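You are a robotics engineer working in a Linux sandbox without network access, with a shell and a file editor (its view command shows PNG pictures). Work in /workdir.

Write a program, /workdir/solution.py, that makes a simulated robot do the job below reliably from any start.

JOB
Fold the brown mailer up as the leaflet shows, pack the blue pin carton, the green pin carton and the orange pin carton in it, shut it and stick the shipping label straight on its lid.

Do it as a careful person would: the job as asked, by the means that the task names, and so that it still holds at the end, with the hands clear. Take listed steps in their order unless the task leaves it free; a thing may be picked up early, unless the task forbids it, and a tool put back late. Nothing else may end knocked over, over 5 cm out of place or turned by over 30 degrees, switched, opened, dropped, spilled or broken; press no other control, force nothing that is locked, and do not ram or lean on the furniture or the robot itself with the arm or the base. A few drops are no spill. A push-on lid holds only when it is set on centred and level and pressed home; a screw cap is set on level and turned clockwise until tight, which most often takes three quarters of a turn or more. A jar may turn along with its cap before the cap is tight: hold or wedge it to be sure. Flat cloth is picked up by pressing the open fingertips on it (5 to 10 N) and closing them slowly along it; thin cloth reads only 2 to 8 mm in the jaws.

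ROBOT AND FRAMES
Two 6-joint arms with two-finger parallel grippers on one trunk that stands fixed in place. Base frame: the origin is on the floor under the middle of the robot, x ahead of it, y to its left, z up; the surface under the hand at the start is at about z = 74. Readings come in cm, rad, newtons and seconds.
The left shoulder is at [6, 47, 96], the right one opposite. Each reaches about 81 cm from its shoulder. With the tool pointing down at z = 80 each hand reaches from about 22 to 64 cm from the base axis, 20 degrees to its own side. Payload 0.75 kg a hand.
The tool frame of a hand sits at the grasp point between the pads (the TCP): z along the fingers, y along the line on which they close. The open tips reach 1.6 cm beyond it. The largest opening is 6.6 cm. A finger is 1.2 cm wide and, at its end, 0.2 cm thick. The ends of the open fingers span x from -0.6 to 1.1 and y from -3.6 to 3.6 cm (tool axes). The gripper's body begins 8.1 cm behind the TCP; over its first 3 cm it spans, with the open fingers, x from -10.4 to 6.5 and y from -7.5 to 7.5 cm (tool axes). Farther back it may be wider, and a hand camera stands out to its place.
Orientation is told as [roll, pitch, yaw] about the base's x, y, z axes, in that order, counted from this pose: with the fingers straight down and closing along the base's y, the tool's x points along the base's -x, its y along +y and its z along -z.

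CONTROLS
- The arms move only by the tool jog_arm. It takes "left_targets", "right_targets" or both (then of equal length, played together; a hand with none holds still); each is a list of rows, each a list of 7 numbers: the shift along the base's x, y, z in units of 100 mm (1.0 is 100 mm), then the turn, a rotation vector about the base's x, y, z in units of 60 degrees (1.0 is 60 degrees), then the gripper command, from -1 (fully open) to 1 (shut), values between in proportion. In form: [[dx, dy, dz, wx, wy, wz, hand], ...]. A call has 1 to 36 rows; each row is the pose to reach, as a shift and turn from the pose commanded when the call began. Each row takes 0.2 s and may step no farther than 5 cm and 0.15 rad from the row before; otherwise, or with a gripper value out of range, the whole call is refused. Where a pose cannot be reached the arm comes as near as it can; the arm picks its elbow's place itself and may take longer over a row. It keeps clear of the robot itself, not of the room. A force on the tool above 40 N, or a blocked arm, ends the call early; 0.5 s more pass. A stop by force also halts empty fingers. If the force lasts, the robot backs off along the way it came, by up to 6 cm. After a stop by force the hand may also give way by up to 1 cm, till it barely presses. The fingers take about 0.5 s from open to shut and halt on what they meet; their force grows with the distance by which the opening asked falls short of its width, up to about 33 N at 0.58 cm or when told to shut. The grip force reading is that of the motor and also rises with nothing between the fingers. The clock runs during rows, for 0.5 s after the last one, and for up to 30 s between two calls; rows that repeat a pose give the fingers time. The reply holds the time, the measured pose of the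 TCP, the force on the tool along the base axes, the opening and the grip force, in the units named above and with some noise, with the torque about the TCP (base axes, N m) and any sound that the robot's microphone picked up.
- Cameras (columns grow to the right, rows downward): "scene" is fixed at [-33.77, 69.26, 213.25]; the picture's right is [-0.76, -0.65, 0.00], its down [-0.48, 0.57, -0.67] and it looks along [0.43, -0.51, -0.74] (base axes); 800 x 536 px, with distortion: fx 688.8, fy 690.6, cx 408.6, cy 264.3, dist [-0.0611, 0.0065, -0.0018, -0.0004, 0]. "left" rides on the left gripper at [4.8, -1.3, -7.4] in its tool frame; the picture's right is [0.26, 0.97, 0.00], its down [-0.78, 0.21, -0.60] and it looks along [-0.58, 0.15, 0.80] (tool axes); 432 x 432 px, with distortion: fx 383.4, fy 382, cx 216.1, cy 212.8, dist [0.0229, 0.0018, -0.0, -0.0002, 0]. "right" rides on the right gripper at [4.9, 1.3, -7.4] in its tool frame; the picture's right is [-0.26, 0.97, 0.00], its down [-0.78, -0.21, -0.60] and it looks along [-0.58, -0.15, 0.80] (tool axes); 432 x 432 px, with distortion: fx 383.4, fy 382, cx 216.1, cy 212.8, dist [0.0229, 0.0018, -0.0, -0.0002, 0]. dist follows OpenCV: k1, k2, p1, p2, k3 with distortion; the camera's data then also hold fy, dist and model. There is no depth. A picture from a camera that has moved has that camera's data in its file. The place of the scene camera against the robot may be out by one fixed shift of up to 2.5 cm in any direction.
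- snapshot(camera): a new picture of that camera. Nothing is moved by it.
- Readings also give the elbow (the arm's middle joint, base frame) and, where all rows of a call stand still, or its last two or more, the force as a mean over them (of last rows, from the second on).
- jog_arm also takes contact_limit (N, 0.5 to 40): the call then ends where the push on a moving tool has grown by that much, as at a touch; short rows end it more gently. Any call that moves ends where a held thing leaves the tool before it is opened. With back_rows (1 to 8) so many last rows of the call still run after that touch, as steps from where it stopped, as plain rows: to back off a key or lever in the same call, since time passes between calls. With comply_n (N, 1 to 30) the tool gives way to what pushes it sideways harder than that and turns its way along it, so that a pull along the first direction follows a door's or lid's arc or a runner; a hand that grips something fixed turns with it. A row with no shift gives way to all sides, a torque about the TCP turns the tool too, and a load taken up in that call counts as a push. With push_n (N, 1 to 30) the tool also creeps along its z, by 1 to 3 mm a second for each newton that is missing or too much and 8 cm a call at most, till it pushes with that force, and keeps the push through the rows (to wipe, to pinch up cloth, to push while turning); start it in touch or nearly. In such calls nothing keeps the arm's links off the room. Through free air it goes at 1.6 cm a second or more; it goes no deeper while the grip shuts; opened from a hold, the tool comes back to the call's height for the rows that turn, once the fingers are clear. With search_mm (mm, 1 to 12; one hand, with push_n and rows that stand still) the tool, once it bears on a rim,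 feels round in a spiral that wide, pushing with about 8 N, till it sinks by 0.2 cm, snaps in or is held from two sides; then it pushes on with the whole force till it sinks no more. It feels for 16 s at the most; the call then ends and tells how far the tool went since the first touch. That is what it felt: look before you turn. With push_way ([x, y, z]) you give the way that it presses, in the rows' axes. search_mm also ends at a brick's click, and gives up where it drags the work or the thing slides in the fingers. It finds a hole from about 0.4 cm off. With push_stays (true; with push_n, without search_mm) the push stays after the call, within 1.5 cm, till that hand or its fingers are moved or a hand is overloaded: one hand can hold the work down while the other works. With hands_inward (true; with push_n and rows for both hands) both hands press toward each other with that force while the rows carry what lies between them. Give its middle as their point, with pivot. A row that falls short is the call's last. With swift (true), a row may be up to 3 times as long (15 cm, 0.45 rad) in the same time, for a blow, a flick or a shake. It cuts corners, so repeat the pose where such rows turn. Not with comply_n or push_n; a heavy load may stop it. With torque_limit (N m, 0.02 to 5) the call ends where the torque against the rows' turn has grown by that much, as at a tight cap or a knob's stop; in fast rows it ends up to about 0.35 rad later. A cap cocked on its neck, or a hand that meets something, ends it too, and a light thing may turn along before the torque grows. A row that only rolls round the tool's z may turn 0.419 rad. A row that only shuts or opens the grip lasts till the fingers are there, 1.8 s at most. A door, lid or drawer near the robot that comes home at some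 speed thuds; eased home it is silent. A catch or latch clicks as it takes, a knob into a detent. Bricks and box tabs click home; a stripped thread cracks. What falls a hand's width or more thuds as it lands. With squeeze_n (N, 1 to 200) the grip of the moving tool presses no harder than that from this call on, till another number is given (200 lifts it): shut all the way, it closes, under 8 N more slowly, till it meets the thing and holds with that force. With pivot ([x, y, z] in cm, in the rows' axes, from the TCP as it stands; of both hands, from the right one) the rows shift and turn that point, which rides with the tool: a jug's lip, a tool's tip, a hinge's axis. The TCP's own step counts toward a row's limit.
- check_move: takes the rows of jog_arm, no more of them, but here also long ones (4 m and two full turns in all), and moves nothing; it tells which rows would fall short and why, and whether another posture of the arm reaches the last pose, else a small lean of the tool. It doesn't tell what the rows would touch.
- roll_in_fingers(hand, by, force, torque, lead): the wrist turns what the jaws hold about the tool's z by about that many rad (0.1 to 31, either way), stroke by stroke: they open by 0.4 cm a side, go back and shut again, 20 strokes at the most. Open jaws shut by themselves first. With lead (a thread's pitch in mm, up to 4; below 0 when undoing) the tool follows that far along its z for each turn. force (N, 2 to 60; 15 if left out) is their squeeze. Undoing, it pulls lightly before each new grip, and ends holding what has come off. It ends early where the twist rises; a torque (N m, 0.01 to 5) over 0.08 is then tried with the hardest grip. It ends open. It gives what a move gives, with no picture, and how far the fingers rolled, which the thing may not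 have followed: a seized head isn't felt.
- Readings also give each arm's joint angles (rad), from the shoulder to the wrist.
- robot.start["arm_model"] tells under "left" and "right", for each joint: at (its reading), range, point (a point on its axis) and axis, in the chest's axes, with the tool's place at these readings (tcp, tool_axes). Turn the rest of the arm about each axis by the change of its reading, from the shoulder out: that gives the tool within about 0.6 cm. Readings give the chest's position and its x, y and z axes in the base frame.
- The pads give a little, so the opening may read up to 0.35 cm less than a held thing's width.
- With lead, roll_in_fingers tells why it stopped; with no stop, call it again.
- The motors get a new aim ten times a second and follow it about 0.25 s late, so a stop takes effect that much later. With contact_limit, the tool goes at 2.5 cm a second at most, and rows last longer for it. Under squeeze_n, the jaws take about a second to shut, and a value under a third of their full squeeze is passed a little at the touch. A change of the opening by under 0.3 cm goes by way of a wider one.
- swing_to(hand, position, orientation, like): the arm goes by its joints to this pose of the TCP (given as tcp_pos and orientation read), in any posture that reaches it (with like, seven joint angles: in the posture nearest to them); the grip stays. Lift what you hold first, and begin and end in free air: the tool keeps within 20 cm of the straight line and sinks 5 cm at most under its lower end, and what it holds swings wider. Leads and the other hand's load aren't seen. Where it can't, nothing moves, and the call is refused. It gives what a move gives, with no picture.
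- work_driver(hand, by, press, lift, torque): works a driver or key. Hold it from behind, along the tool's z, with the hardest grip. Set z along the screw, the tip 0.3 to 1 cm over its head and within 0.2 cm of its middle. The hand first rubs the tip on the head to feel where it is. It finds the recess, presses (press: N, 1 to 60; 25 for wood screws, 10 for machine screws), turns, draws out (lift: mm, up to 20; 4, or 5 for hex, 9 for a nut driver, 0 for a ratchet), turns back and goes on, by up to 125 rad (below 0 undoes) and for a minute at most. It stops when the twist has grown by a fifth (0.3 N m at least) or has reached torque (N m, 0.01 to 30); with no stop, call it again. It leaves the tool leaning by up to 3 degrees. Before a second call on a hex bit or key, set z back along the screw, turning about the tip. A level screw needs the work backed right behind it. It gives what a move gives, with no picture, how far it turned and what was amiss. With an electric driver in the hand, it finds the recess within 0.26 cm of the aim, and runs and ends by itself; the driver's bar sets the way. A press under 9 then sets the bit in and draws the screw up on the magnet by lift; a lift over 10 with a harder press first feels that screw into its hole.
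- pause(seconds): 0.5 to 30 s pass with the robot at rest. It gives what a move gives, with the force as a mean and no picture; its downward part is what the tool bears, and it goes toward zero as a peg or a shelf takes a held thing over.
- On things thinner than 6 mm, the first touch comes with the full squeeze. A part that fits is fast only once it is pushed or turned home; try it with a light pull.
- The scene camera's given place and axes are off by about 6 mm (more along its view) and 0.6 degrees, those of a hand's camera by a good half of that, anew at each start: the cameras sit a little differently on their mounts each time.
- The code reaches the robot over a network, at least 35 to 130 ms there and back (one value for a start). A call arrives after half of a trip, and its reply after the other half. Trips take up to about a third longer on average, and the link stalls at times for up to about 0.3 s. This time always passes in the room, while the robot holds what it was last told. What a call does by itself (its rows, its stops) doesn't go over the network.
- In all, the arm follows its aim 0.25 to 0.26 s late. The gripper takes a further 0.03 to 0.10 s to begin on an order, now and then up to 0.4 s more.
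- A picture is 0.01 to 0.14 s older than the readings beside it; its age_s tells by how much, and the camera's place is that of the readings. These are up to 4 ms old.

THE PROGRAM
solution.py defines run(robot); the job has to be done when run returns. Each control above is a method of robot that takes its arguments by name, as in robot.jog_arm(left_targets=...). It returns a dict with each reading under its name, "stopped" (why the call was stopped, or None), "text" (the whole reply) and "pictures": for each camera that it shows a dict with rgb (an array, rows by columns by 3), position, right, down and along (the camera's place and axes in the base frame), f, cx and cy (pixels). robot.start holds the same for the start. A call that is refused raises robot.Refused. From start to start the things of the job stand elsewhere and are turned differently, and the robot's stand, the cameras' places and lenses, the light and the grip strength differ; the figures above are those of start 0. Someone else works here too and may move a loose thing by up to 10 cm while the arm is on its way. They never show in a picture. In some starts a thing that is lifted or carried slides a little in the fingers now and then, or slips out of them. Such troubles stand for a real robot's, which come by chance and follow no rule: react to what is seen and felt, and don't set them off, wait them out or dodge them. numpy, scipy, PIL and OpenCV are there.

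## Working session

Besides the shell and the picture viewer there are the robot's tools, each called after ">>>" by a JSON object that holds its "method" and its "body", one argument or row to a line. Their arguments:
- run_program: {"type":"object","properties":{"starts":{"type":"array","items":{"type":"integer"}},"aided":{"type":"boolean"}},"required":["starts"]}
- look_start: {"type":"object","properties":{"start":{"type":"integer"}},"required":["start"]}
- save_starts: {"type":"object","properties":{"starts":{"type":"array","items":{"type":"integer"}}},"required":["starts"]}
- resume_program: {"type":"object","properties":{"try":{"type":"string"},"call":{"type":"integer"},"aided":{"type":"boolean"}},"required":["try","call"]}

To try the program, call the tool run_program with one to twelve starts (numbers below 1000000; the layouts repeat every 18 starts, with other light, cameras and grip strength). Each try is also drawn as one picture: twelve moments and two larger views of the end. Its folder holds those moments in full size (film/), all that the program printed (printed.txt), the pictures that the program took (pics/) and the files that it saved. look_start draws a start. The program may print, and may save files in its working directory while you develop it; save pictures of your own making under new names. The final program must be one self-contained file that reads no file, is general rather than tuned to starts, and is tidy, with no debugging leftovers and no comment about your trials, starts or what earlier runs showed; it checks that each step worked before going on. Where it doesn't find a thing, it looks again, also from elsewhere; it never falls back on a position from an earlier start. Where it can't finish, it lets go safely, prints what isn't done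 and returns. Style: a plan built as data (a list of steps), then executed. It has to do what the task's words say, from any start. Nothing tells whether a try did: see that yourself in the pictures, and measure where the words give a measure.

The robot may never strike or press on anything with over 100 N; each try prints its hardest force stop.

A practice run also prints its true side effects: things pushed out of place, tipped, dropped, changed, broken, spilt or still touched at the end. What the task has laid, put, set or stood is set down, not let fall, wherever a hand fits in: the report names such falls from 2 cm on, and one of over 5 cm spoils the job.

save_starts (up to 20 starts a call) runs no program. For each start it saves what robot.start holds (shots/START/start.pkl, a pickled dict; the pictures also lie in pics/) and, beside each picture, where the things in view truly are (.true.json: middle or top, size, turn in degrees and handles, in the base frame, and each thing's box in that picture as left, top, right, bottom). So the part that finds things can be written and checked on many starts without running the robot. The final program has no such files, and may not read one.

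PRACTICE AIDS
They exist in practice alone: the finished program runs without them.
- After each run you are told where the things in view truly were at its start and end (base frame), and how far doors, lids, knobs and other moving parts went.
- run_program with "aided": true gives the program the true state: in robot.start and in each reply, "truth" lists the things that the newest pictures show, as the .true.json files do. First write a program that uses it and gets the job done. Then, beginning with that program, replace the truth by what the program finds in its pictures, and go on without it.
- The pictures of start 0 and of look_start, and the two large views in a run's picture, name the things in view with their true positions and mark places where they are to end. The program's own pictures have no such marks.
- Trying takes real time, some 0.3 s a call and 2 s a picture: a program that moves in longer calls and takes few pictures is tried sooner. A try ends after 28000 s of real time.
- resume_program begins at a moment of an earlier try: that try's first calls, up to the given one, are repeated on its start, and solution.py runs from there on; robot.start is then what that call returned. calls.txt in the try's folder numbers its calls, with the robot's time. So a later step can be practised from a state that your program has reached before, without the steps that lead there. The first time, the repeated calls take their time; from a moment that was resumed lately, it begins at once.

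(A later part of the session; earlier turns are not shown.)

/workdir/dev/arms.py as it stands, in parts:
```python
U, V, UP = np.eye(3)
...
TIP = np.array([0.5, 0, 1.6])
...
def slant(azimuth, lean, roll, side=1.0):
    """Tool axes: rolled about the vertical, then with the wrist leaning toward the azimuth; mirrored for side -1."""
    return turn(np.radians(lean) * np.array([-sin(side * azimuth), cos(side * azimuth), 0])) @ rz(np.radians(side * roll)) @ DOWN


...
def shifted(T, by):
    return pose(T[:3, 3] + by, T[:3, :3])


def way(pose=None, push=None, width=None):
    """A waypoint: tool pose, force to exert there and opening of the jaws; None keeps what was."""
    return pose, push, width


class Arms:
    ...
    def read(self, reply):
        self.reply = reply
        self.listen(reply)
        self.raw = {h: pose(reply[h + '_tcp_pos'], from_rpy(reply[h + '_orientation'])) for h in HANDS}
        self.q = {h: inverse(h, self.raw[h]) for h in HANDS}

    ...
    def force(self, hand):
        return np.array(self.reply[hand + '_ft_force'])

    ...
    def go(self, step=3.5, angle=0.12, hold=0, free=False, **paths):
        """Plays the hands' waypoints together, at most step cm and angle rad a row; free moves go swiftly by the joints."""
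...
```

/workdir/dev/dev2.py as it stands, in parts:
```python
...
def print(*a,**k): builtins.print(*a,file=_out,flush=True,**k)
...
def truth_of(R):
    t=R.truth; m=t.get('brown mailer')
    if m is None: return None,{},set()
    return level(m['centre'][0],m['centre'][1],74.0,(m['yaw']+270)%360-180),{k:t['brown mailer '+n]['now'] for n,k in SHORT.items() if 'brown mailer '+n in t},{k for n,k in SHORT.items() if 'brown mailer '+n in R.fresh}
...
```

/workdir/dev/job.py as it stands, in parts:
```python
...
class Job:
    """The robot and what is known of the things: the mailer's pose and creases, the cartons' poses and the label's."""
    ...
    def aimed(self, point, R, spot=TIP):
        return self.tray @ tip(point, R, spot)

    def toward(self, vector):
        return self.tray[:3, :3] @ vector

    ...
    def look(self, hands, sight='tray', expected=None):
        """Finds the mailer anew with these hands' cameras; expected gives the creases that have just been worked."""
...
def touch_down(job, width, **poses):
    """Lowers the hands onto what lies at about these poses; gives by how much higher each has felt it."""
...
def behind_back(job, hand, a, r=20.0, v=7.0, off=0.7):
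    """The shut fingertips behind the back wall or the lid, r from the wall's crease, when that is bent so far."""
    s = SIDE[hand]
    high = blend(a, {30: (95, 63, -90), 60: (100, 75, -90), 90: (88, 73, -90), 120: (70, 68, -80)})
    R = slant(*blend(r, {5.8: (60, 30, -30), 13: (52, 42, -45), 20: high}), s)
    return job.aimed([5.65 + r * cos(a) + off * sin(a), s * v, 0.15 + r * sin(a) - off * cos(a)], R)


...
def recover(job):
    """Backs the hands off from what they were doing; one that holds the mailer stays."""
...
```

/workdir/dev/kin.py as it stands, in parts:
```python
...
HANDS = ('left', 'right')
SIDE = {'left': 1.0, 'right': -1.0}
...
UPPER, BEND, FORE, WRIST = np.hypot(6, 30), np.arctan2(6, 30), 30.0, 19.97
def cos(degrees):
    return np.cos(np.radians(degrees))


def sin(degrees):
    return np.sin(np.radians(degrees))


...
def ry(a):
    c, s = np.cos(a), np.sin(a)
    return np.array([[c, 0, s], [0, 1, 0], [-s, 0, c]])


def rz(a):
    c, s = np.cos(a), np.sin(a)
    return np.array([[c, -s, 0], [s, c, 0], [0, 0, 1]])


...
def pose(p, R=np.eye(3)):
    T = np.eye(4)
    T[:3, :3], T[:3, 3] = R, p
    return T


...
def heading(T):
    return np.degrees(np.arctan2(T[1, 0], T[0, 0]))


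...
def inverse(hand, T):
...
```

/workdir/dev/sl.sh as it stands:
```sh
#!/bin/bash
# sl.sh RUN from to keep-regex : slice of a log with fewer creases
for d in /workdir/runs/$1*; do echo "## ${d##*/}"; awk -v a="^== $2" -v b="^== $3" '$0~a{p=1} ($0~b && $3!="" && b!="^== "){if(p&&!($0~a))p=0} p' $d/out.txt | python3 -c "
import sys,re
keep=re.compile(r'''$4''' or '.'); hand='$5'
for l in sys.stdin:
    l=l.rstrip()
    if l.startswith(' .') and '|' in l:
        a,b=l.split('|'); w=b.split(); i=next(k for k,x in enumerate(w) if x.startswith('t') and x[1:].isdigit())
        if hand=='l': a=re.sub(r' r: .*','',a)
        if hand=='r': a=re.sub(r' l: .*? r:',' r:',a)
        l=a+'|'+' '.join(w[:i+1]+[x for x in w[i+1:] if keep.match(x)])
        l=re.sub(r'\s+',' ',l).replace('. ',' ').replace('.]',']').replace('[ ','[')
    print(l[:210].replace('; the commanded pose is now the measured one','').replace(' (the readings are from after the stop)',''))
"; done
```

```bash
cd /workdir/dev; for r in 18 20 26 27; do echo "## $r"; awk '/^== pack_carton/{p=1} /^== fold_tuck/{p=0} p' ../runs/088_start$r/out.txt | grep -v '^LOOK' | cut -d'|' -f1 | grep -B3 -A6 'left the tool' | cut -c1-150; done | head -70; cat ../runs/088_start26/printed.txt | head
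```

```text
## 18
HOVER 18 blue [41.42 43.88] [41.48 44.12] 30 [0.55 1.  ] ([40.5, 44.1, 74.8], 31.0)
 .[350] grasp_carton:253 l: e[ 0.  0. -0.] F[ 0. -0.  2.] w5.52 
 .[351] grasp_carton:255 l: e[ 0.1 -0.  -0.1] F[-3. -0.  8.] w2.96 
   ! 352 ['stopped in row 17 (left hand): the held thing left the tool; the commanded pose is now the measured one']
 .[353] pack_carton:692 l: e[0.3 0.2 0.7] F[-4.  3.  0.] w0.0 
pack carton: the carton is not in the hand
 .[354] recover:919 l: e[-0.1  0.1 -0.2] F[ 2. -3.  0.] w2.5 r: e[ 0.  0. -0.] F[0. 1. 1.] w5.52 
 .[355] recover:920 l: e[ 0.1  0.1 -0.3] F[-1.  1. -2.] w2.5 r: e[ 0.1 -0.1 -0. ] F[-0.  1. -2.] w5.52 
== pack_carton3+ call 358 t 612.1
BLOCK 19 blue (array([37.12, 35.92]), -35) ([36.3, 36.1, 74.8], -35.0, 0)
## 20
HOVER 11 green [51.98 46.3 ] [51.65 46.16] 0 [0.52 1.  ] ([52.8, 45.9, 74.8], -1.0)
 .[311] grasp_carton:253 l: e[ 0.1 -0.   0. ] F[ 0. -0.  2.] w5.49 
 .[312] grasp_carton:255 l: e[ 0.   0.1 -0.1] F[ 0. -1.  5.] w2.96 
   ! 313 ['stopped in row 11 (left hand): the held thing left the tool; the commanded pose is now the measured one']
 .[314] pack_carton:692 l: e[0.2 0.1 0.2] F[-4.  4.  0.] w0.0 
pack carton: the carton is not in the hand
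 .[315] recover:919 l: e[-0.   0.1 -0.1] F[-1.  0.  0.] w2.5 r: e[ 0.2 -0.   0.1] F[ 1.  2. -0.] w5.53 
 .[316] recover:920 l: e[ 0.1  0.1 -0.7] F[-1.  0. -3.] w2.5 r: e[ 0.2 -0.   0.1] F[ 1.  0. -2.] w5.53 
== pack_carton+ call 319 t 537.8
BLOCK 12 green (array([48.16, 42.2 ]), -21) ([48.9, 41.8, 74.8], -21.0, 0)
## 26
HOVER 11 blue [41.63 46.2 ] [41.73 46.1 ] 0 [0.59 1.  ] ([42.0, 46.4, 74.8], 0.0)
 .[291] grasp_carton:253 l: e[-0.1  0.2 -0.1] F[1. 0. 1.] w5.51 
 .[292] grasp_carton:255 l: e[-0.1 -0.  -0.2] F[1. 1. 5.] w2.96 
   ! 293 ['stopped in row 20 (left hand): the held thing left the tool; the commanded pose is now the measured one']
 .[294] pack_carton:692 l: e[ 0.3 -0.1  1.1] F[-4.  5.  0.] w0.0 
pack carton: the carton is not in the hand
 .[295] recover:919 l: e[ 0.2  0.1 -0.5] F[ 4. -5. -1.] w2.5 r: e[-0. -0.  0.] F[-0. -0. -0.] w5.53 
 .[296] recover:920 l: e[ 0.3 -0.2  0.3] F[ 0. -0. -2.] w2.5 r: e[ 0.1 -0.2 -0.1] F[-0.  1. -2.] w5.53 
== pack_carton2+ call 299 t 486.1
BLOCK 12 blue None ([35.5, 29.1, 74.8], -86.0, 0)
--
HOVER 16 orange [25.63 53.93] [25.72 53.86] 0 [0.62 1.  ] ([26.1, 54.2, 74.8], 0.0)
 .[320] grasp_carton:253 l: e[ 0.  -0.2  0.8] F[0. 0. 1.] w5.47 
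 .[322] grasp_carton:255 l: e[-0.1 -0.   0. ] F[-1.  0.  6.] w2.96 
   ! 323 ['stopped in row 17 (left hand): the held thing left the tool; the commanded pose is now the measured one']
 .[324] pack_carton:692 l: e[ 0.3  0.6 -1.1] F[-4.  7.  0.] w0.0 
pack carton: the carton is not in the hand
 .[325] recover:919 l: e[-0.1  0.2 -1.4] F[-1. -2.  1.] w2.5 r: e[0. 0. 0.] F[1. 1. 1.] w6.43 
 .[326] recover:920 l: e[-0.2  1.3 -2.7] F[ 4. -6. -1.] w2.5 r: e[-0.1 -0.  -0.1] F[ 0.  0. -1.] w6.43 
== pack_carton3+ call 329 t 524.8
BLOCK 17 orange None ([32.3, 36.6, 74.8], -62.0, 0)
## 27
HOVER 7 green [42.06 33.69] [42.04 33.68] 6 [0.55 1.  ] ([41.7, 33.3, 74.8], 6.0)
 .[290] grasp_carton:253 l: e[0.2 0.2 0.2] F[1. 0. 1.] w5.52 
 .[292] grasp_carton:255 l: e[-0.   0.1 -0. ] F[ 2. -0.  4.] w2.96 
   ! 293 ['stopped in row 7 (left hand): the held thing left the tool; the commanded pose is now the measured one']
 .[294] pack_carton:692 l: e[ 0.1 -0.  -0.1] F[-3.  4. -0.] w0.0 
pack carton: the carton is not in the hand
 .[295] recover:919 l: e[ 0.3  0.  -0.1] F[ 0. -0.  2.] w2.48 r: e[0. 0. 0.] F[2. 0. 0.] w5.52 
 .[296] recover:920 l: e[-0.1  0.2 -0.7] F[ 0.  0. -1.] w2.48 r: e[-0.  -0.2 -0. ] F[-0.  1. -2.] w5.52 
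== pack_carton+ call 299 t 496.1
BLOCK 8 green (array([41.77, 33.84]), 6) ([41.4, 33.5, 74.8], 6.0, 0)
```

```bash
cd /workdir/dev; ./sl.sh 088_start22 squeeze_flaps "" '[LR][oit][=~]' | grep -v 'place_blank\|touch_down\|recover\|press\|lift_off' | cut -c1-170 | head -48
```

```text
## 088_start22
== squeeze_flaps call 72 t 85.4
 .[73] squeeze_flaps:339 l: e[-0.2 0.1 0 ] F[0 -0 2] w6.58 r: e[-0 -0.1 -0.1] F[0 0 1] w6.6 |[32.6 1.3] y-2 t0
 .[81] squeeze_flaps:342 l: e[-0 -0.1 -0.1] F[0 12 3] w6.6 r: e[-0.1 0.1 -0 ] F[1 -11 1] w6.6 |[32.7 1.3] y-1 t0
 .[82] squeeze_flaps:346 l: e[0 -0 -0] F[1 8 13] w6.6 r: e[-0 -0 -0] F[2 -8 13] w6.6 |[32.7 1.3] y-2 t0
 .[83] squeeze_flaps:347 l: e[0 -0.1 -0.1] F[-0 17 -1] w6.6 r: e[-0.2 0 -0.2] F[-0 -18 0] w6.6 |[32.6 1.3] y-2 t0 Lt=6 Li=7 Rt=5 Ri=6
 .[85] squeeze_flaps:352 l: e[-1.6 -1.5 -0.6] F[-1 0 -3] w6.58 r: e[-1.4 1.4 -0.5] F[0 -0 -2] w6.6 |[32.7 1.5] y-2 t0
 .[86] squeeze_flaps:355 l: e[0.1 0 0 ] F[-1 1 -3] w6.58 r: e[0.2 -0.2 0.1] F[0 0 -3] w6.6 |[32.7 1.5] y-2 t0
LOOK 3 [89] lr ok=True flaw=0.009 m=377 sh=0.94 e[-0.5  -0.12] y0.5
squeeze flaps: the left flap has not come up
LOOK 4 [94] lr ok=True flaw=0.008 m=378 sh=0.95 e[-0.52 -0.11] y0.5
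LOOK 5 [97] lr ok=True flaw=0.001 m=303 sh=0.94 e[-0.55 -0.16] y0.6
== squeeze_flaps+ call 97 t 115.3
 .[98] squeeze_flaps:339 l: e[-0.1 0.1 -0.1] F[0 -0 1] w6.58 r: e[-0.1 0 0 ] F[-0 -1 2] w6.6 |[32.7 1.5] y-2 t0
 .[104] squeeze_flaps:342 l: e[-0.2 -0.4 -0 ] F[0 10 7] w6.6 r: e[0.1 -0.3 0 ] F[-0 -13 5] w6.6 |[32.7 1.1] y-2 t0
 .[105] squeeze_flaps:346 l: e[-0 0 -0] F[-1 10 18] w6.6 r: e[-0 0 -0] F[2 -9 19] w6.6 |[32.7 1.1] y-2 t0
 .[106] squeeze_flaps:347 l: e[-0.1 0 -0.3] F[1 16 -3] w6.6 r: e[-0.2 -0 -0.4] F[0 -18 -3] w6.6 |[32.6 1.1] y-2 t0 Lo=3 Ro=3
 .[108] squeeze_flaps:352 l: e[-1.7 -1.4 -0.8] F[-0 0 -3] w6.58 r: e[-1.6 1.3 -0.7] F[-1 -1 -2] w6.6 |[32.6 0.6] y-2 t0
 .[109] squeeze_flaps:355 l: e[-0 -0 -0.2] F[0 0 -3] w6.58 r: e[0 -0.2 -0.1] F[-0 -0 -2] w6.6 |[32.6 0.6] y-2 t0
LOOK 6 [112] lr ok=True flaw=0.009 m=384 sh=0.95 e[-0.5  -0.08] y0.9 Li=-1+4
squeeze flaps: the left flap has not come up
LOOK 7 [117] lr ok=True flaw=0.008 m=378 sh=0.95 e[-0.51 -0.09] y0.9 Li=-1+4
LOOK 8 [120] lr ok=True flaw=0.001 m=308 sh=0.94 e[-0.56 -0.14] y1.0 Li=-1+4
== squeeze_flaps++ call 120 t 143.1
 .[121] squeeze_flaps:339 l: e[-0 0.1 -0.2] F[1 -0 2] w6.58 r: e[-0.1 -0.1 0 ] F[0 -1 2] w6.6 |[32.6 0.6] y-2 t0
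 .[129] squeeze_flaps:342 l: e[-0.1 -0.1 -0.1] F[0 10 0] w6.6 r: e[-0.2 0.1 -0.1] F[-2 -10 1] w6.6 |[32.6 0.5] y-1 t0
 .[130] squeeze_flaps:346 l: e[-0 -0 -0] F[1 8 13] w6.6 r: e[-0 0 -0] F[3 -8 15] w6.6 |[32.6 0.6] y-1 t0
 .[131] squeeze_flaps:347 l: e[-0.2 -0 -0.1] F[-0 17 -1] w6.6 r: e[-0.4 0 -0.4] F[0 -18 -2] w6.6 |[32.4 0.6] y-2 t0 Lt=5 Li=6 Ro=4
 .[133] squeeze_flaps:352 l: e[-1.6 -1.4 -0.6] F[0 0 -2] w6.58 r: e[-1.6 1.3 -0.7] F[1 -0 -2] w6.6 |[32.5 0.9] y-2 t0
 .[134] squeeze_flaps:355 l: e[0.1 0.1 -0 ] F[0 -0 -3] w6.58 r: e[0 -0.1 -0.1] F[1 0 -3] w6.6 |[32.5 0.9] y-2 t0
LOOK 9 [137] lr ok=True flaw=0.009 m=376 sh=0.95 e[-0.47 -0.11] y0.6 Li=-0+5
squeeze flaps: the left flap has not come up
LOOK 10 [142] lr ok=True flaw=0.008 m=376 sh=0.95 e[-0.48 -0.11] y0.6 Li=-0+5
LOOK 11 [145] lr ok=True flaw=0.001 m=305 sh=0.94 e[-0.53 -0.18] y0.6 Li=-0+5
== squeeze_flaps+++ call 145 t 172.9
 .[146] squeeze_flaps:339 l: e[-0.1 -0 -0.1] F[1 0 1] w6.58 r: e[-0 -0.2 -0.1] F[0 -0 1] w6.6 |[32.5 0.9] y-2 t0
 .[153] squeeze_flaps:342 l: e[-0.1 -0.4 -0 ] F[2 9 4] w6.6 r: e[0.1 -0.3 0 ] F[0 -13 5] w6.6 |[32.6 0.4] y-1 t0
 .[154] squeeze_flaps:346 l: e[-0 0 -0] F[1 11 16] w6.6 r: e[-0 0 -0] F[3 -5 12] w6.58 |[32.6 0.5] y-1 t0
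 .[155] squeeze_flaps:347 l: e[0 -0 -0] F[1 18 0] w6.6 r: e[0 0.1 -0.2] F[2 -17 -1] w6.6 |[32.6 0.4] y-2 t0 Lt=5 Li=6 Rt=5 Ri=6
 .[157] squeeze_flaps:352 l: e[-1.7 -1.5 -0.5] F[1 0 -2] w6.58 r: e[-1.5 1.3 -0.7] F[0 -0 -3] w6.6 |[32.5 0.5] y-2 t0
 .[158] squeeze_flaps:355 l: e[0 0.1 0 ] F[0 -0 -3] w6.58 r: e[0 -0.1 -0.1] F[-0 -0 -3] w6.6 |[32.5 0.5] y-2 t0
LOOK 12 [161] lr ok=True flaw=0.009 m=378 sh=0.95 e[-0.43 -0.07] y0.5 Li=-0+6
squeeze flaps: the left flap has not come up
LOOK 13 [166] lr ok=True flaw=0.008 m=376 sh=0.95 e[-0.46 -0.06] y0.5 Li=-0+5
LOOK 14 [169] lr ok=True flaw=0.001 m=304 sh=0.94 e[-0.51 -0.14] y0.6 Li=-0+5
== squeeze_flaps++++ call 169 t 201.8
 .[170] squeeze_flaps:339 l: e[-0.1 -0 -0 ] F[1 0 1] w6.58 r: e[-0.1 -0 -0.1] F[-0 -0 2] w6.6 |[32.5 0.5] y-2 t0
 .[177] squeeze_flaps:342 l: e[-0.2 -0.3 -0.1] F[0 10 3] w6.6 r: e[0 -0.2 -0.1] F[-0 -12 6] w6.6 |[32.5 0.2] y-2 t0
```

```bash
cd /workdir/dev; cat > e2.py <<'E'
def squeeze_flaps(job):
    arms = job.arms
    KINDS = {'A': (20, 20, 0, 0, 10, 10, 12), 'B': (3, 18, 0, 0, 10, 10, 12), 'C': (3, 18, 0, 0, 4, 16, 22), 'D': (20, 20, 0, 0, 4, 16, 24),
             'E': (5, 18, 14, 18, 4, 14, 16), 'F': (3, 3, 0, 0, 4, 16, 22), 'G': (10, 18, 0, 0, 4, 16, 22)}
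    def ang():
        f = truth_of(job.robot)[1]; return [round(f[h + ' top'] + f[h + ' inner'] + f[h + ' outer'], 1) for h in HANDS]
    for kind in 'CEFGBDA' * 2:
        lean0, lean1, tilt, yaw, t0, t1, dig = KINDS[kind]
        floor = dict.fromkeys(HANDS, 0.0)
        def finger(hand, a, out=0.0, up=0.0, thrust=0.0, down=0.0, lean=lean0):
            s = SIDE[hand]
            point = [0.5, s * (18.72 + 7.27 * cos(a) + out), 7.27 * sin(a) + up + floor[hand]]
            return way(job.aimed(point, rz(-s * np.radians(yaw)) @ ry(np.radians(tilt)) @ slant(90, lean, 0, s), TIP + [0, s * 3.3, 0]), job.toward([0, -s * thrust * cos(a), -thrust * sin(a) - down]), 5.0 if lean0 < 0 else 6.6)
        def firm():
            return round((arms.force('left') - arms.force('right')) @ job.toward(V))
        r = [ang()]
        try:
            if lean0 < 6 or True:
                floor.update(touch_down(job, 6.6, **{h: finger(h, 0, 1.3)[0] for h in HANDS}))
            r.append(np.round(list(floor.values()), 2).tolist())
            arms.go(step=0.35, hold=1, **{h: [finger(h, 0, 1.3, down=1.5), finger(h, 0, -0.2, thrust=3, down=1.5), finger(h, 0, thrust=10, down=2.5)] for h in HANDS})
            r.append(firm())
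            job.tray = job.tray @ pose(V * np.mean([(arms.at(h) - arms.aim[h])[:3, 3] @ job.toward(V) for h in HANDS]))
            at = {h: arms.at(h) for h in HANDS}
            arms.go(hold=3, **{h: [way(at[h], finger(h, 0, thrust=t, down=d)[1]) for t, d in ((t0, 2.5), (t0, dig), (t0, dig), (t1, dig))] for h in HANDS})
            r.append((round(arms.force('left')[2]), round(arms.force('right')[2])))
            arms.go(step=0.4, **{h: [finger(h, 0, thrust=15, down=2), finger(h, 0, up=0.1, thrust=16), finger(h, 12, thrust=19, down=-1, lean=(lean0 + lean1) / 2)] for h in HANDS})
            r.append(ang()); reached = 12; y = truth_of(job.robot)[0][1, 3]
            for a in (18, 24, 30):
                if firm() < 12: break
                arms.go(step=0.9, hold=2, **{h: finger(h, a, thrust=22, lean=lean1) for h in HANDS}); reached = a
                r.append(ang())
            ok = firm() > 12
            r.append(round(truth_of(job.robot)[0][1, 3] - y, 1))
            print('TRIAL', kind, 'OK' if ok else f'slip{reached}', r)
            arms.go(step=1, **{h: [finger(h, reached, 0.5, 0.4), finger(h, reached, 2.5, 0.6), finger(h, reached, 2.5, 4)] for h in HANDS})
            job.look(HANDS, 'flaps')
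            if max(ang()) > 0.8:
                arms.go(free=True, **{h: finger(h, 0, -1.0, 4, lean=20) for h in HANDS})
                arms.go(hold=10, **{h: finger(h, 0, -1.0, 0.2, down=14, lean=20) for h in HANDS})
                arms.go(**{h: finger(h, 0, -1.0, 4, lean=20) for h in HANDS})
        except Trouble as e:
            print('TRIAL', kind, e); recover(job)
E
python3 mk2.py n 1 + e2.py @ 088_start22:squeeze_flaps
```

```text
try 088_start22 call 70 t 85.4
```

>>> {"method": "resume_program", "body": {
  "try": "088_start22",
  "call": 70,
  "aided": true
}}

```text
start 22: the program ran to its end; ended at 394 s after 207 calls; force stops 0; side effects: none; picture: runs/089_start22/film.png
truly, at the start (base frame, cm): brown mailer middle [34.8, -12.6, 74.1], turned -123.0 degrees; blue pin carton middle [26.9, 18.6, 74.8], turned 12.0 degrees; brown mailer inside top [35.1, -12.8, 74.3], turned -123.0 degrees; green pin carton middle [45.5, 21.8, 74.8], turned 12.0 degrees; orange pin carton middle [37.5, 40.9, 74.8], turned -131.0 degrees; shipping label middle [50.0, -43.7, 81.5], turned -75.0 degrees; brown mailer back wall middle [42.6, -17.7, 74.1], turned to -0.0 degrees (shut 90.0, open 0.0); brown mailer lid middle [50.3, -22.6, 74.1], turned to -0.0 degrees (shut 90.0, open 0.0); brown mailer right back ear middle [35.4, -28.5, 74.1], turned to 0.0 degrees (shut 90.0, open 0.0); brown mailer right lid wing middle [43.5, -33.0, 74.1], turned to 0.0 degrees (shut 90.0, open 0.0); brown mailer right outer wall middle [26.9, -24.8, 74.1], turned to -0.0 degrees (shut 90.0, open 0.0); brown mailer tuck flap middle [57.7, -27.4, 74.1], turned to -0.0 degrees (shut 90.0, open 0.0); brown mailer left back ear middle [49.6, -6.6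, 74.1], turned to 0.0 degrees (shut 90.0, open 0.0); brown mailer right wall top middle [24.8, -28.1, 74.1], turned to 0.0 degrees (shut 90.0, open 0.0); brown mailer left lid wing middle [57.0, -12.1, 74.1], turned to 0.0 degrees (shut 90.0, open 0.0); label feeder middle [52.5, -43.0, 77.7], turned -75.0 degrees
truly, at the end (base frame, cm): brown mailer middle [30.6, -0.3, 74.2], turned -91.0 degrees; blue pin carton middle [26.3, 42.1, 74.8], turned 29.0 degrees; brown mailer inside top [31.0, -0.3, 74.3], turned -91.0 degrees; green pin carton middle [46.2, 34.2, 74.8], turned 0.0 degrees; orange pin carton middle [37.5, 40.9, 74.8], turned -131.0 degrees; shipping label middle [50.0, -43.7, 81.5], turned -75.0 degrees; brown mailer left inner wall middle [31.1, 21.9, 75.4], turned to 0.1 degrees (shut 90.0, open 0.0); brown mailer right inner wall middle [30.1, -22.5, 75.2], turned to 0.0 degrees (shut 90.0, open 0.0); brown mailer left wall top middle [31.0, 18.0, 75.9], turned to -21.6 degrees (shut 90.0, open 0.0); brown mailer right wall top middle [30.2, -18.6, 75.7], turned to -20.1 degrees (shut 90.0, open 0.0); brown mailer left outer wall middle [30.9, 14.1, 75.0], turned to 14.0 degrees (shut 90.0, open 0.0); brown mailer right outer wall middle [30.3, -14.7, 75.0], turned to 12.8 degrees (shut 90.0, open 0.0); brown mailer right front ear middle [21.1, -13.1, 74.2], turned to 0.6 degrees (shut 90.0, open 0.0); brown mailer left front ear middle [21.7, 12.9, 74.2], turned to 0.3 degrees (shut 90.0, open 0.0); brown mailer left back ear middle [40.1, 12.5, 74.2], turned to 0.8 degrees (shut 90.0, open 0.0); brown mailer right back ear middle [39.5, -13.5, 74.2], turned to 0.7 degrees (shut 90.0, open 0.0)
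truly, parts that move: brown mailer back wall turns from 90 (shut) to 0 (open) degrees: -0 at the start, -0 to -0 on the way, -0 at the end; brown mailer lid turns from 90 (shut) to 0 (open) degrees: -0 at the start, -0 to -0 on the way, -0 at the end; brown mailer right back ear turns from 90 (shut) to 0 (open) degrees: 0 at the start, -0.1 to 0.9 on the way, 0.7 at the end; brown mailer right lid wing turns from 90 (shut) to 0 (open) degrees: 0 at the start, 0 to 0.1 on the way, 0.1 at the end; brown mailer right outer wall turns from 90 (shut) to 0 (open) degrees: -0 at the start, -0.1 to 46.9 on the way, 12.8 at the end; brown mailer tuck flap turns from 90 (shut) to 0 (open) degrees: -0 at the start, -0 to -0 on the way, -0 at the end; brown mailer left back ear turns from 90 (shut) to 0 (open) degrees: 0 at the start, 0 to 0.9 on the way, 0.8 at the end; brown mailer right wall top turns from 90 (shut) to 0 (open) degrees: 0 at the start, -52.6 to 11.3 on the way, -20.1 at the end
```

```bash
cd /workdir/dev; grep -h 'TRIAL\|CRASH' -A0 ../runs/089*/out.txt | sed 's/np.float64//g'; ./sl.sh 088_start30 start_back roll_side_right+ 'back|front|Rb|Rf|R[oi]' | grep -v 'recover\|bear_down\|lift_off\|drop_flap' | cut -c1-170 | head -60
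```

```text
TRIAL C slip18 [[0.4, 0.2], [0.24, -0.01], 17, (24, 20), [4.7, 4.7], [11.0, 1.6], (-2.0)]
--
TRIAL E OK [[0.0, 0.0], [0.44, 0.21], 20, (14, 18), [4.6, 3.6], [14.0, 13.6], [20.8, 19.1], [26.1, 25.5], (0.0)]
--
TRIAL F OK [[-0.8, -0.6], [0.22, 0.06], 21, (24, 24), [4.8, 5.4], [14.6, 14.2], [19.9, 20.1], [25.4, 25.4], (0.0)]
--
TRIAL G slip24 [[0.0, -0.6], [0.25, 0.06], 22, (26, 21), [-12.3, -11.4], [-16.8, -15.9], [-16.1, -14.8], (0.1)]
--
TRIAL B slip24 [[-3.3, -2.2], [0.26, 0.08], 21, (17, 17), [-8.5, -7.7], [-16.4, -15.9], [-15.8, -15.1], (0.1)]
--
TRIAL D slip18 [[-6.0, -5.0], [0.29, 0.11], 9, (23, 22), [-9.5, -8.6], [-9.2, -8.0], (0.0)]
--
TRIAL A slip12 [[-1.2, -1.6], [0.33, 0.15], 5, (15, 10), [-3.7, -3.1], (0.0)]
--
TRIAL C slip18 [[-1.8, -1.4], [0.23, 0.06], 23, (22, 23), [-8.6, -7.9], [-16.9, -16.2], (0.1)]
--
TRIAL E slip30 [[-7.7, -8.0], [0.43, 0.23], 23, (20, 19), [-9.7, -9.1], [-17.4, -16.7], [-17.0, -16.3], [-17.0, -16.0], (0.1)]
--
TRIAL F OK [[-6.7, -5.7], [0.24, 0.06], 19, (22, 23), [-0.6, -0.2], [-0.6, -0.3], [-1.0, -0.4], [-1.2, -0.4], (0.0)]
--
TRIAL G slip18 [[-8.3, -7.9], [0.31, 0.04], 20, (26, 20), [-12.7, -11.5], [-16.5, -15.8], (0.1)]
--
TRIAL B slip18 [[-9.8, -8.8], [0.27, 0.1], 19, (16, 16), [-9.0, -8.0], [-17.0, -16.0], (0.0)]
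--
TRIAL D slip12 [[-10.3, -9.1], [0.27, 0.13], 11, (26, 26), [-16.5, -15.9], (0.0)]
--
TRIAL A slip18 [[-9.5, -8.9], [0.3, 0.12], 10, (16, 15), [-15.1, -15.4], [-14.5, -14.2], (0.0)]
## 088_start30
== start_back call 80 t 98.9
 .[81] pinch_flaps:371 l: e[-0.2 0.3 -0.3] F[-2 1 1] w6.6 r: e[-0.1 -0.1 -0.1] F[1 0 1] w6.6 |[32.4 -0.2] y-2 t0 Ri=34
 .[82] pinch_flaps:372 l: e[0.1 -0.2 -0.2] F[-2 3 2] w0.18 r: e[0 0.2 -0 ] F[-1 -2 3] w0.18 |[32.5 -0.1] y-2 t0 Ro=4 Ri=53
 .[83] start_back:400 l: e[0.1 -0.3 0.7] F[-11 2 18] w0.18 r: e[0 0.2 0.7] F[-15 -4 22] w0.18 |[36.1 -0.3] y-2 t59 Ri=60
 .[84] start_back:401 l: e[-0.2 -0.1 -0.3] F[3 -4 -2] w0.18 r: e[-0.1 0.2 -0.2] F[3 4 -2] w0.18 |[32.2 -0.1] y-2 t0 Ro=3 Ri=56
LOOK 3 [89] l ok=True flaw=0.006 m=148 sh=0.86 e[-0.08  0.22] y0.7 back=20+1
== crease_back call 89 t 117.5
 .[90] crease_back:422 l: e[-0.2 0.5 0.1] F[-5 0 2] w0.0 r: e[-0 -0.1 -0.1] F[1 1 16] w0.22 |[32.3 -0.3] y-3 t0 back=20 Ri=61
 .[91] crease_back:423 l: e[0.8 -0.4 6.7] F[-12 6 5] w0.0 r: e[-0 -0.1 -0.1] F[1 2 17] w0.22 |[32.3 -0.3] y-3 t0 back=20 Ri=61
 .[92] crease_back:424 l: e[0.3 -0.1 -0.1] F[3 -2 -1] w0.0 r: e[-0.1 -0.2 -0.1] F[3 -0 16] w0.28 |[30.6 -0.7] y2 t0 back~20 Ri=62
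 .[93] crease_back:425 l: e[0.7 0.4 0.2] F[-0 4 2] w0.0 r: e[-0.1 -0.2 -0.1] F[2 0 18] w0.26 |[30.6 -0.7] y2 t0 back=100 Ri=62
 .[94] crease_back:426 l: e[-0.5 1.2 -1.9] F[5 -0 3] w0.0 r: e[-0.2 -0.2 -0.1] F[0 -1 19] w0.42 |[27.4 -1.7] y12 t0 back=93 Ri=63
 .[95] crease_back:430 l: e[-0.6 1.5 -2.6] F[8 2 3] w0.0 r: e[-0.2 -0.2 -0.1] F[2 -2 19] w0.44 |[27.3 -1.7] y12 t0 back=94 Ri=63
 .[96] crease_back:430 l: e[-0.6 1.6 -2.9] F[10 1 14] w0.0 r: e[-0.2 -0.2 -0.1] F[1 -1 17] w0.44 |[27.3 -1.7] y12 t0 back=94 Ri=63
 .[97] crease_back:430 l: e[-0.6 1.6 -2.9] F[12 -2 21] w0.0 r: e[-0.2 -0.2 -0.1] F[1 -1 18] w0.44 |[27.3 -1.7] y12 t0 back=94 Ri=63
 .[99] crease_back:432 l: e[0.2 0.1 -0.2] F[3 -1 -3] w0.0 r: e[-0.3 -0 -0.1] F[-1 -0 18] w0.28 |[29.7 -0.7] y4 t3 back=47 Ri=62
LOOK 4 [101] l ok=True flaw=0.052 m=46 sh=0.36 e[ 0.46 -0.46] y-0.5 Lbe=0-18 Rbe=0-12
crease back: the back crease stands at 67 degrees
LOOK 5 [105] l ok=True flaw=0.005 m=103 sh=0.79 e[-0.15  0.22] y0.5 Rbe=0-5
== crease_back+ call 105 t 150.8
 .[106] crease_back:422 l: e[0.2 0.3 -0.3] F[-4 1 1] w0.0 r: e[-0.3 -0 -0.1] F[-1 0 19] w0.26 |[30.1 -0.5] y3 t3 back=47 Ri=61
 .[107] crease_back:423 l: e[-0.2 -0.2 -0.1] F[-4 2 1] w0.0 r: e[-0.3 -0 -0.1] F[-0 1 16] w0.26 |[30.1 -0.5] y3 t3 back~47 Ri=61
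 .[108] crease_back:424 l: e[0.3 -0.1 -0 ] F[1 0 1] w0.0 r: e[-0.4 0.1 -0.2] F[0 1 16] w0.26 |[29.6 -0.7] y4 t0 back~47 Ri=63
 .[109] crease_back:425 l: e[0.5 0.3 0.2] F[-1 4 3] w0.0 r: e[-0.4 0.1 -0.2] F[0 1 17] w0.26 |[29.7 -0.7] y4 t0 back=117 Ri=63
 .[110] crease_back:426 l: e[0.9 0.3 0.3] F[6 2 21] w0.0 r: e[-0.4 0 -0.2] F[1 1 17] w0.26 |[29.6 -0.7] y4 t0 back=141 Ri=63 Rbe=-7
 .[111] crease_back:430 l: e[0.7 0.3 0.2] F[7 2 24] w0.0 r: e[-0.4 0 -0.2] F[1 1 16] w0.26 |[29.6 -0.7] y4 t0 back=144 Ri=63 Rbe=-13
 .[112] crease_back:430 l: e[0.6 0.2 0 ] F[8 -1 25] w0.0 r: e[-0.4 0 -0.2] F[0 1 18] w0.26 |[29.6 -0.7] y4 t0 back=146 Ri=63 Rbe=-18
 .[113] crease_back:430 l: e[0.6 0.2 -0.1] F[9 -1 24] w0.0 r: e[-0.4 0.1 -0.2] F[-0 1 18] w0.26 |[29.6 -0.7] y4 t0 back=147 Ri=63 Rbe=-23
 .[115] crease_back:432 l: e[0.2 0.1 -0.2] F[3 -1 -2] w0.0 r: e[-0.4 0 -0.2] F[-0 1 17] w0.24 |[30.2 -0.5] y2 t1 back=89 Ri=62 Rbe=-18
LOOK 6 [117] l ok=True flaw=0.008 m=102 sh=0.82 e[0.01 0.24] y0.3
== take_front call 117 t 179.3
 .[118] catch_front:455 l: e[-0 -0 -0.2] F[-0 4 0] w6.6 r: e[-0 0.1 0 ] F[-1 1 -2] w0.18 |[31.9 -0.4] y-1 t2 back~89 Ri=58 Rbe=-18
 .[119] catch_front:456 r: e[0.1 -0 0.2] F[-4 -2 4] w0.18 |[34.7 -0.5] y-3 t48 back=78 Ro=-2 Ri=62 Rbe=-5
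 .[120] catch_front:457 l: e[0.1 0.2 -0.3] F[1 2 1] w0.0 |[36.6 -0.7] y-9 t41 back~78 Ri=65 Rbe=-4
 .[121] catch_front:459 l: e[0 0.1 -0.4] F[-0 -0 -3] w4.0 |[36.5 -0.7] y-9 t41 back=74 Ri=65 Rbe=-4
 .[122] catch_front:460 r: e[0 0 0.1] F[3 1 -1] w0.18 |[33.3 -0.3] y-5 t3 back=74 Ri=58 Rbe=-12
take front: the left hand has missed the front wall
LOOK 7 [128] lr ok=True flaw=0.007 m=280 sh=0.90 e[-0.1   0.22] y0.4
== take_front+ call 128 t 197.5
LOOK 8 [131] lr ok=True flaw=0.007 m=269 sh=0.93 e[-0.12  0.21] y0.4
 .[132] pinch_flaps:371 r: e[0.1 -0 -0.2] F[1 0 2] w6.56 |[33.1 -0.1] y-5 t0 back~74 Ri=34 Rbe=-12
 .[133] pinch_flaps:372 r: e[0.1 0.4 0.4] F[-4 -2 11] w0.22 |[33.5 1.1] y-5 t0 back~74 Ri=60 Rbe=-12
 .[134] catch_front:455 l: e[-0.3 -0 -0.2] F[0 3 -0] w6.5 r: e[0.1 0.5 0.4] F[-0 2 9] w0.22 |[33.4 1.1] y-5 t0 back~74 Ri=60 Rbe=-12
 .[135] catch_front:456 r: e[0.2 0.1 0.3] F[-3 -1 4] w0.18 |[35.3 0.4] y-5 t46 back=75 Ro=-2 Ri=61 Rbe=-5
 .[136] catch_front:457 l: e[0.1 -0 -0 ] F[-2 4 4] w0.18 |[35 0.4] y-4 t46 back~75 Ri=60 Rbe=-4
 .[138] catch_front:466 l: e[0 -0.2 0.1] F[-2 3 2] w0.22 r: e[-0 -0.1 -0.4] F[4 1 -2] w6.0 |[43.7 1.5] y-1 t6 front=70 back=73 Ri=34 Rbe~-3
 .[139] take_front:475 l: e[-0 -0.2 -0.1] F[-3 2 6] w0.18 |[43.7 1.5] y-1 t0 front=103 back=74 Ri=34 Rbe~-3
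 .[140] take_front:476 l: e[0 -0.1 -0.1] F[4 -4 2] w0.18 |[43.6 1.6] y-1 t0 front=90 back=74 Ri=34 Rbe~-3
LOOK 9 [145] r ok=True flaw=0.002 m=137 sh=0.93 e[-0.13  0.25] y0.9 back=74+0 front=90-3
== shift_tray_42_None_25 call 145 t 224.8
 .[146] shift_tray:495 l: e[0.4 0.2 -0 ] F[4 -4 3] w0.18 |[42.5 1.5] y0 t0 front=88 back=74 Ri=34 Rbe~-3
LOOK 10 [151] r ok=True flaw=0.002 m=179 sh=0.95 e[0.02 0.21] y0.0 back=74+1 front=88-1
== fold_ear_right_back call 151 t 230.2
 .[152] fold_ear:538 l: e[-0 0 -0] F[-2 1 20] w0.18 r: e[-0.3 0.2 0.2] F[-6 -2 2] w0.0 |[42.5 1.5] y0 t0 front=88 back~74 Ri=34 Rbe=-11
 .[153] fold_ear:539 l: e[-0 0 -0] F[-2 1 20] w0.18 r: e[-0.1 0.1 -0 ] F[-6 -3 3] w0.0 |[42.5 1.5] y0 t0 front=88 back~74 Ri=34 Rbe=-11
 .[154] fold_ear:540 l: e[0 0 -0] F[-1 2 20] w0.18 r: e[-0 -0.2 0 ] F[-4 -2 1] w0.0 |[42.5 1.5] y0 t0 front=88 back=72 Ri~34 Rbe=166
 .[155] fold_ear:541 l: e[0 0 -0] F[-2 2 21] w0.18 r: e[-0 -0.1 -0.4] F[-0 0 -2] w0.0 |[42.5 1.5] y0 t0 front=88 back~72 Ri=34 Rbe=89
 .[156] fold_ear:542 l: e[0 0 -0] F[-2 2 21] w0.18 r: e[0.1 -0.1 -0.3] F[4 1 -2] w0.0 |[42.5 1.5] y0 t0 front=88 back~72 Ri=34 Rbe=89
LOOK 11 [158] r ok=True flaw=0.002 m=136 sh=0.93 e[-0.02  0.22] y0.1 back=72+1 front=88-4
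```

```bash
cd /workdir/dev; python3 - <<'E'
import pickle,numpy as np
for f in ['kin.py','arms.py','model.py','see.py','job.py']: exec(open(f).read())
np.set_printoptions(precision=2,suppress=True)
for r in ('30','22','24','27','20'):
    M=pickle.load(open(f'/workdir/runs/088_start{r}/marks.pkl','rb'))
    if 'crease_back' not in M: continue
    n,da,dj,dc,tr=pickle.loads(M['crease_back']); job=Job.__new__(Job); job.__dict__.update(dj)
    start=min(job.folds['back']-2,70); under=min(5.5,(22.6*sin(start)-2.0)/cos(start)); print(r,job.tray[:2,3],round(heading(job.tray),1),round(start),round(under,1),np.degrees(da['offset']['left']))
    for v,up in ((15.5,6),(12,0),(7.3,0)):
        T=shifted(behind_back(job,'left',start,22.6,v,under),up*UP); q=inverse('left',T); print('  ',T[:3,3],q,round(np.linalg.norm(T[:3,3]-T[:3,2]*WRIST-[6,47,96]),1), None if q is None else q-da['offset']['left'])
E
sed -n '90,92p' ../runs/088_start30/calls.txt | cut -c1-250; ./sl.sh 088_start30 raise_side_right roll_side_right+ 'back|front|Rb|Rf|R[oit]|lid' r| grep -v 'recover\|bear_down\|lift_off\|drop_flap' | cut -c1-170 | head -32
```

```text
30 [32.22 -0.08] -2.3 19 5.5 [-1.55 -0.51 -0.03  1.95  2.62 -0.03]
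   [61.52 15.45 83.47] [ 0.25  1.07  0.94  1.23  1.13 -1.94] 56.5 [ 0.27  1.08  0.94  1.2   1.09 -1.94]
   [61.38 11.95 77.47] [ 0.31  1.25  0.79  1.26  1.07 -1.95] 58.0 [ 0.33  1.25  0.79  1.23  1.03 -1.95]
   [61.2   7.26 77.47] [ 0.38  1.34  0.6   1.22  1.04 -1.82] 59.4 [ 0.41  1.34  0.6   1.19  0.99 -1.82]
24 [32.06  4.28] -0.7 19 5.5 [ 0.61 -0.28  0.28  0.68 -1.04 -1.35]
   [60.92 20.62 83.5 ] [ 0.16  0.98  1.11  1.25  1.15 -2.06] 54.4 [ 0.15  0.99  1.11  1.24  1.17 -2.03]
   [60.88 17.12 77.5 ] [ 0.22  1.14  1.01  1.3   1.08 -2.1 ] 55.7 [ 0.21  1.15  1.    1.29  1.1  -2.07]
   [60.82 12.42 77.5 ] [ 0.3   1.19  0.9   1.3   1.03 -2.01] 56.9 [ 0.29  1.2   0.9   1.29  1.05 -1.99]
27 [31.78  1.01] -2.4 19 5.5 [-0.04  0.03 -0.25 -1.01 -0.2  -0.71]
   [61.11 16.47 83.62] [ 0.23  1.04  0.99  1.24  1.14 -1.98] 55.9 [ 0.23  1.04  0.99  1.25  1.14 -1.96]
   [60.97 12.98 77.62] [ 0.29  1.21  0.86  1.27  1.08 -2.  ] 57.3 [ 0.29  1.21  0.86  1.29  1.08 -1.99]
   [60.77  8.28 77.62] [ 0.37  1.28  0.71  1.25  1.03 -1.89] 58.6 [ 0.37  1.28  0.71  1.27  1.04 -1.87]
20 [31.73 12.63] -4.4 20 5.5 [ 0.2   0.1   0.24 -1.6   1.23 -0.42]
   [61.55 27.08 83.86] [ 0.04  1.02  1.02  1.16  1.32 -2.07] 55.5 [ 0.03  1.02  1.02  1.19  1.3  -2.06]
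   [61.28 23.59 77.86] [ 0.1   1.15  0.97  1.21  1.24 -2.12] 56.1 [ 0.1   1.15  0.97  1.24  1.22 -2.12]
   [60.92 18.9  77.86] [ 0.19  1.17  0.94  1.24  1.18 -2.08] 56.4 [ 0.18  1.16  0.94  1.27  1.16 -2.08]
90 119.6 s jog_arm
91 121.0 s jog_arm
92 125.2 s jog_arm
## 088_start30
== raise_side_right call 165 t 271.0
 .[166] pinch_flaps:371 r: e[0.1 -0.1 0 ] F[0 0 2] w6.6 |[42.5 1.4] y-1 t0 front=88 back=72 lid~7 Ri=34 Rfe=84 Rbe~89
 .[167] pinch_flaps:372 r: e[-0.1 0 -0 ] F[-3 -2 2] w0.18 |[42.5 1.4] y-1 t0 front=88 back~72 lid~7 Ro=3 Rt=6 Ri=54 Rfe=84 Rbe=89
 .[168] raise_side:558 r: e[-0.3 -0.2 -0.4] F[-5 -6 -0] w0.18 |[42.5 1.5] y0 t2 front=90 back~72 lid~7 Ro=86 Rt=-4 Rfe=89 Rbe=89
 .[169] raise_side:559 r: e[0.1 0 -0.1] F[3 2 -1] w3.98 |[42.5 1.5] y0 t0 front=88 back~72 lid~7 Ro=40 Ri=22 Rfe=84 Rbe~89
== square_walls_right call 169 t 280.9
 .[170] square_walls:566 r: e[0 0.1 -0.2] F[3 2 1] w3.98 |[42.5 1.5] y0 t0 front=88 back=73 lid~7 Ro~40 Ri=22 Rfe~84 Rbe~89
LOOK 13 [172] r ok=False flaw=0.131 m=114 sh=0.68 e[-0.07  0.28] y0.1 back=73+1 front=88-0
LOOK 14 [174] rr ok=True flaw=0.005 m=305 sh=0.88 e[0.03 0.33] y-0.1 back=73+1 front=88-0
 .[175] square_walls:572 r: e[-0.1 -0.3 0.1] F[0 -0 1] w0.0 |[42.5 1.5] y0 t0 front=88 back=73 lid=7 Ro~40 Ri~22 Rfe~84 Rbe~89
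 .[176] square_walls:573 r: e[0.4 -0.4 -0.3] F[6 0 -3] w0.0 |[42.5 1.5] y0 t0 front=88 back=88 lid=8 Ro~40 Ri~22 Rfe~84 Rbe~89
LOOK 15 [178] r ok=True flaw=0.003 m=129 sh=0.83 e[-0.06  0.39] y-0.1 back=88+2 front=88-0
 .[179] square_walls:577 l: e[0 0 -0] F[2 -2 17] w0.18 |[42.5 1.5] y0 t0 front=87 back=88 lid~8 Ro~40 Ri=22 Rfe~84 Rbe~89
LOOK 16 [181] r ok=True flaw=0.005 m=136 sh=0.83 e[-0.09  0.47] y-0.1 back=88+2 front=87-0
```

```bash
cd /workdir/dev; python3 - <<'E'
s=open('e2.py').read()
i=s.index("    KINDS");j=s.index("    def ang")
s=s[:i]+"""    KINDS = {'H': (4, 4, 14, 18, 4, 12, 20), 'F': (3, 3, 0, 0, 4, 12, 22), 'E': (5, 18, 14, 18, 4, 12, 16), 'I': (8, 8, 0, 0, 4, 12, 22), 'A': (20, 20, 0, 0, 10, 10, 12), 'J': (3, 3, 0, 0, 10, 10, 8)}
"""+s[j:]
s=s.replace("'CEFGBDA' * 2","'FHJIEA' * 3").replace("[finger(h, 0, thrust=15, down=2), finger(h, 0, up=0.1, thrust=16), finger(h, 12,","[finger(h, 0, thrust=11, down=2), finger(h, 0, up=0.1, thrust=11), finger(h, 6, thrust=12, down=-1), finger(h, 12,").replace("down=14, lean=20","down=6, lean=20").replace("hold=10,","hold=5,")
open('e2.py','w').write(s)
E
python3 mk2.py n 1 + e2.py @ 088_start22:squeeze_flaps
```

```text
try 088_start22 call 70 t 85.4
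```

>>> {"method": "resume_program", "body": {
  "try": "088_start22",
  "call": 70,
  "aided": true
}}

```text
start 22: the program ran to its end; ended at 548 s after 318 calls; force stops 0; side effects: none; picture: runs/090_start22/film.png
truly, at the start (base frame, cm): brown mailer middle [34.8, -12.6, 74.1], turned -123.0 degrees; blue pin carton middle [26.9, 18.6, 74.8], turned 12.0 degrees; brown mailer inside top [35.1, -12.8, 74.3], turned -123.0 degrees; green pin carton middle [45.5, 21.8, 74.8], turned 12.0 degrees; orange pin carton middle [37.5, 40.9, 74.8], turned -131.0 degrees; shipping label middle [50.0, -43.7, 81.5], turned -75.0 degrees; brown mailer back wall middle [42.6, -17.7, 74.1], turned to -0.0 degrees (shut 90.0, open 0.0); brown mailer lid middle [50.3, -22.6, 74.1], turned to -0.0 degrees (shut 90.0, open 0.0); brown mailer right back ear middle [35.4, -28.5, 74.1], turned to 0.0 degrees (shut 90.0, open 0.0); brown mailer right lid wing middle [43.5, -33.0, 74.1], turned to 0.0 degrees (shut 90.0, open 0.0); brown mailer right outer wall middle [26.9, -24.8, 74.1], turned to -0.0 degrees (shut 90.0, open 0.0); brown mailer tuck flap middle [57.7, -27.4, 74.1], turned to -0.0 degrees (shut 90.0, open 0.0); brown mailer left back ear middle [49.6, -6.6, 74.1], turned to 0.0 degrees (shut 90.0, open 0.0); brown mailer right wall top middle [24.8, -28.1, 74.1], turned to 0.0 degrees (shut 90.0, open 0.0); brown mailer left lid wing middle [57.0, -12.1, 74.1], turned to 0.0 degrees (shut 90.0, open 0.0); label feeder middle [52.5, -43.0, 77.7], turned -75.0 degrees
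truly, at the end (base frame, cm): brown mailer middle [32.6, -5.0, 74.2], turned -89.0 degrees; blue pin carton middle [26.3, 42.1, 74.8], turned 29.0 degrees; brown mailer inside top [33.0, -5.0, 74.3], turned -89.0 degrees; green pin carton middle [46.2, 34.2, 74.8], turned 0.0 degrees; orange pin carton middle [37.5, 40.9, 74.8], turned -131.0 degrees; shipping label middle [50.0, -43.7, 81.5], turned -75.0 degrees; brown mailer left inner wall middle [32.1, 17.3, 75.0], turned to 12.4 degrees (shut 90.0, open 0.0); brown mailer right inner wall middle [33.0, -27.4, 74.3], turned to 2.7 degrees (shut 90.0, open 0.0); brown mailer left wall top middle [32.2, 13.5, 74.2], turned to 1.4 degrees (shut 90.0, open 0.0); brown mailer right wall top middle [32.9, -23.5, 74.2], turned to -1.6 degrees (shut 90.0, open 0.0); brown mailer left outer wall middle [32.3, 9.5, 74.2], turned to 0.0 degrees (shut 90.0, open 0.0); brown mailer right outer wall middle [32.8, -19.5, 74.2], turned to 0.3 degrees (shut 90.0, open 0.0); brown mailer right back ear middle [42.0, -17.9, 74.2], turned to 1.1 degrees (shut 90.0, open 0.0); brown mailer left back ear middle [41.5, 8.2, 74.2], turned to 0.3 degrees (shut 90.0, open 0.0); brown mailer left front ear middle [23.2, 7.8, 74.2], turned to 0.3 degrees (shut 90.0, open 0.0); brown mailer right front ear middle [23.6, -18.2, 74.2], turned to 0.9 degrees (shut 90.0, open 0.0)
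truly, parts that move: brown mailer back wall turns from 90 (shut) to 0 (open) degrees: -0 at the start, -0 to -0 on the way, -0 at the end; brown mailer lid turns from 90 (shut) to 0 (open) degrees: -0 at the start, -0 to -0 on the way, -0 at the end; brown mailer right back ear turns from 90 (shut) to 0 (open) degrees: 0 at the start, 0 to 1.1 on the way, 1.1 at the end; brown mailer right lid wing turns from 90 (shut) to 0 (open) degrees: 0 at the start, 0 to 0 on the way, 0 at the end; brown mailer right outer wall turns from 90 (shut) to 0 (open) degrees: -0 at the start, -0.4 to 3 on the way, 0.3 at the end; brown mailer tuck flap turns from 90 (shut) to 0 (open) degrees: -0 at the start, -0 to -0 on the way, -0 at the end; brown mailer left back ear turns from 90 (shut) to 0 (open) degrees: 0 at the start, 0 to 0.3 on the way, 0.3 at the end; brown mailer right wall top turns from 90 (shut) to 0 (open) degrees: 0 at the start, -2 to 11.8 on the way, -1.6 at the end
```

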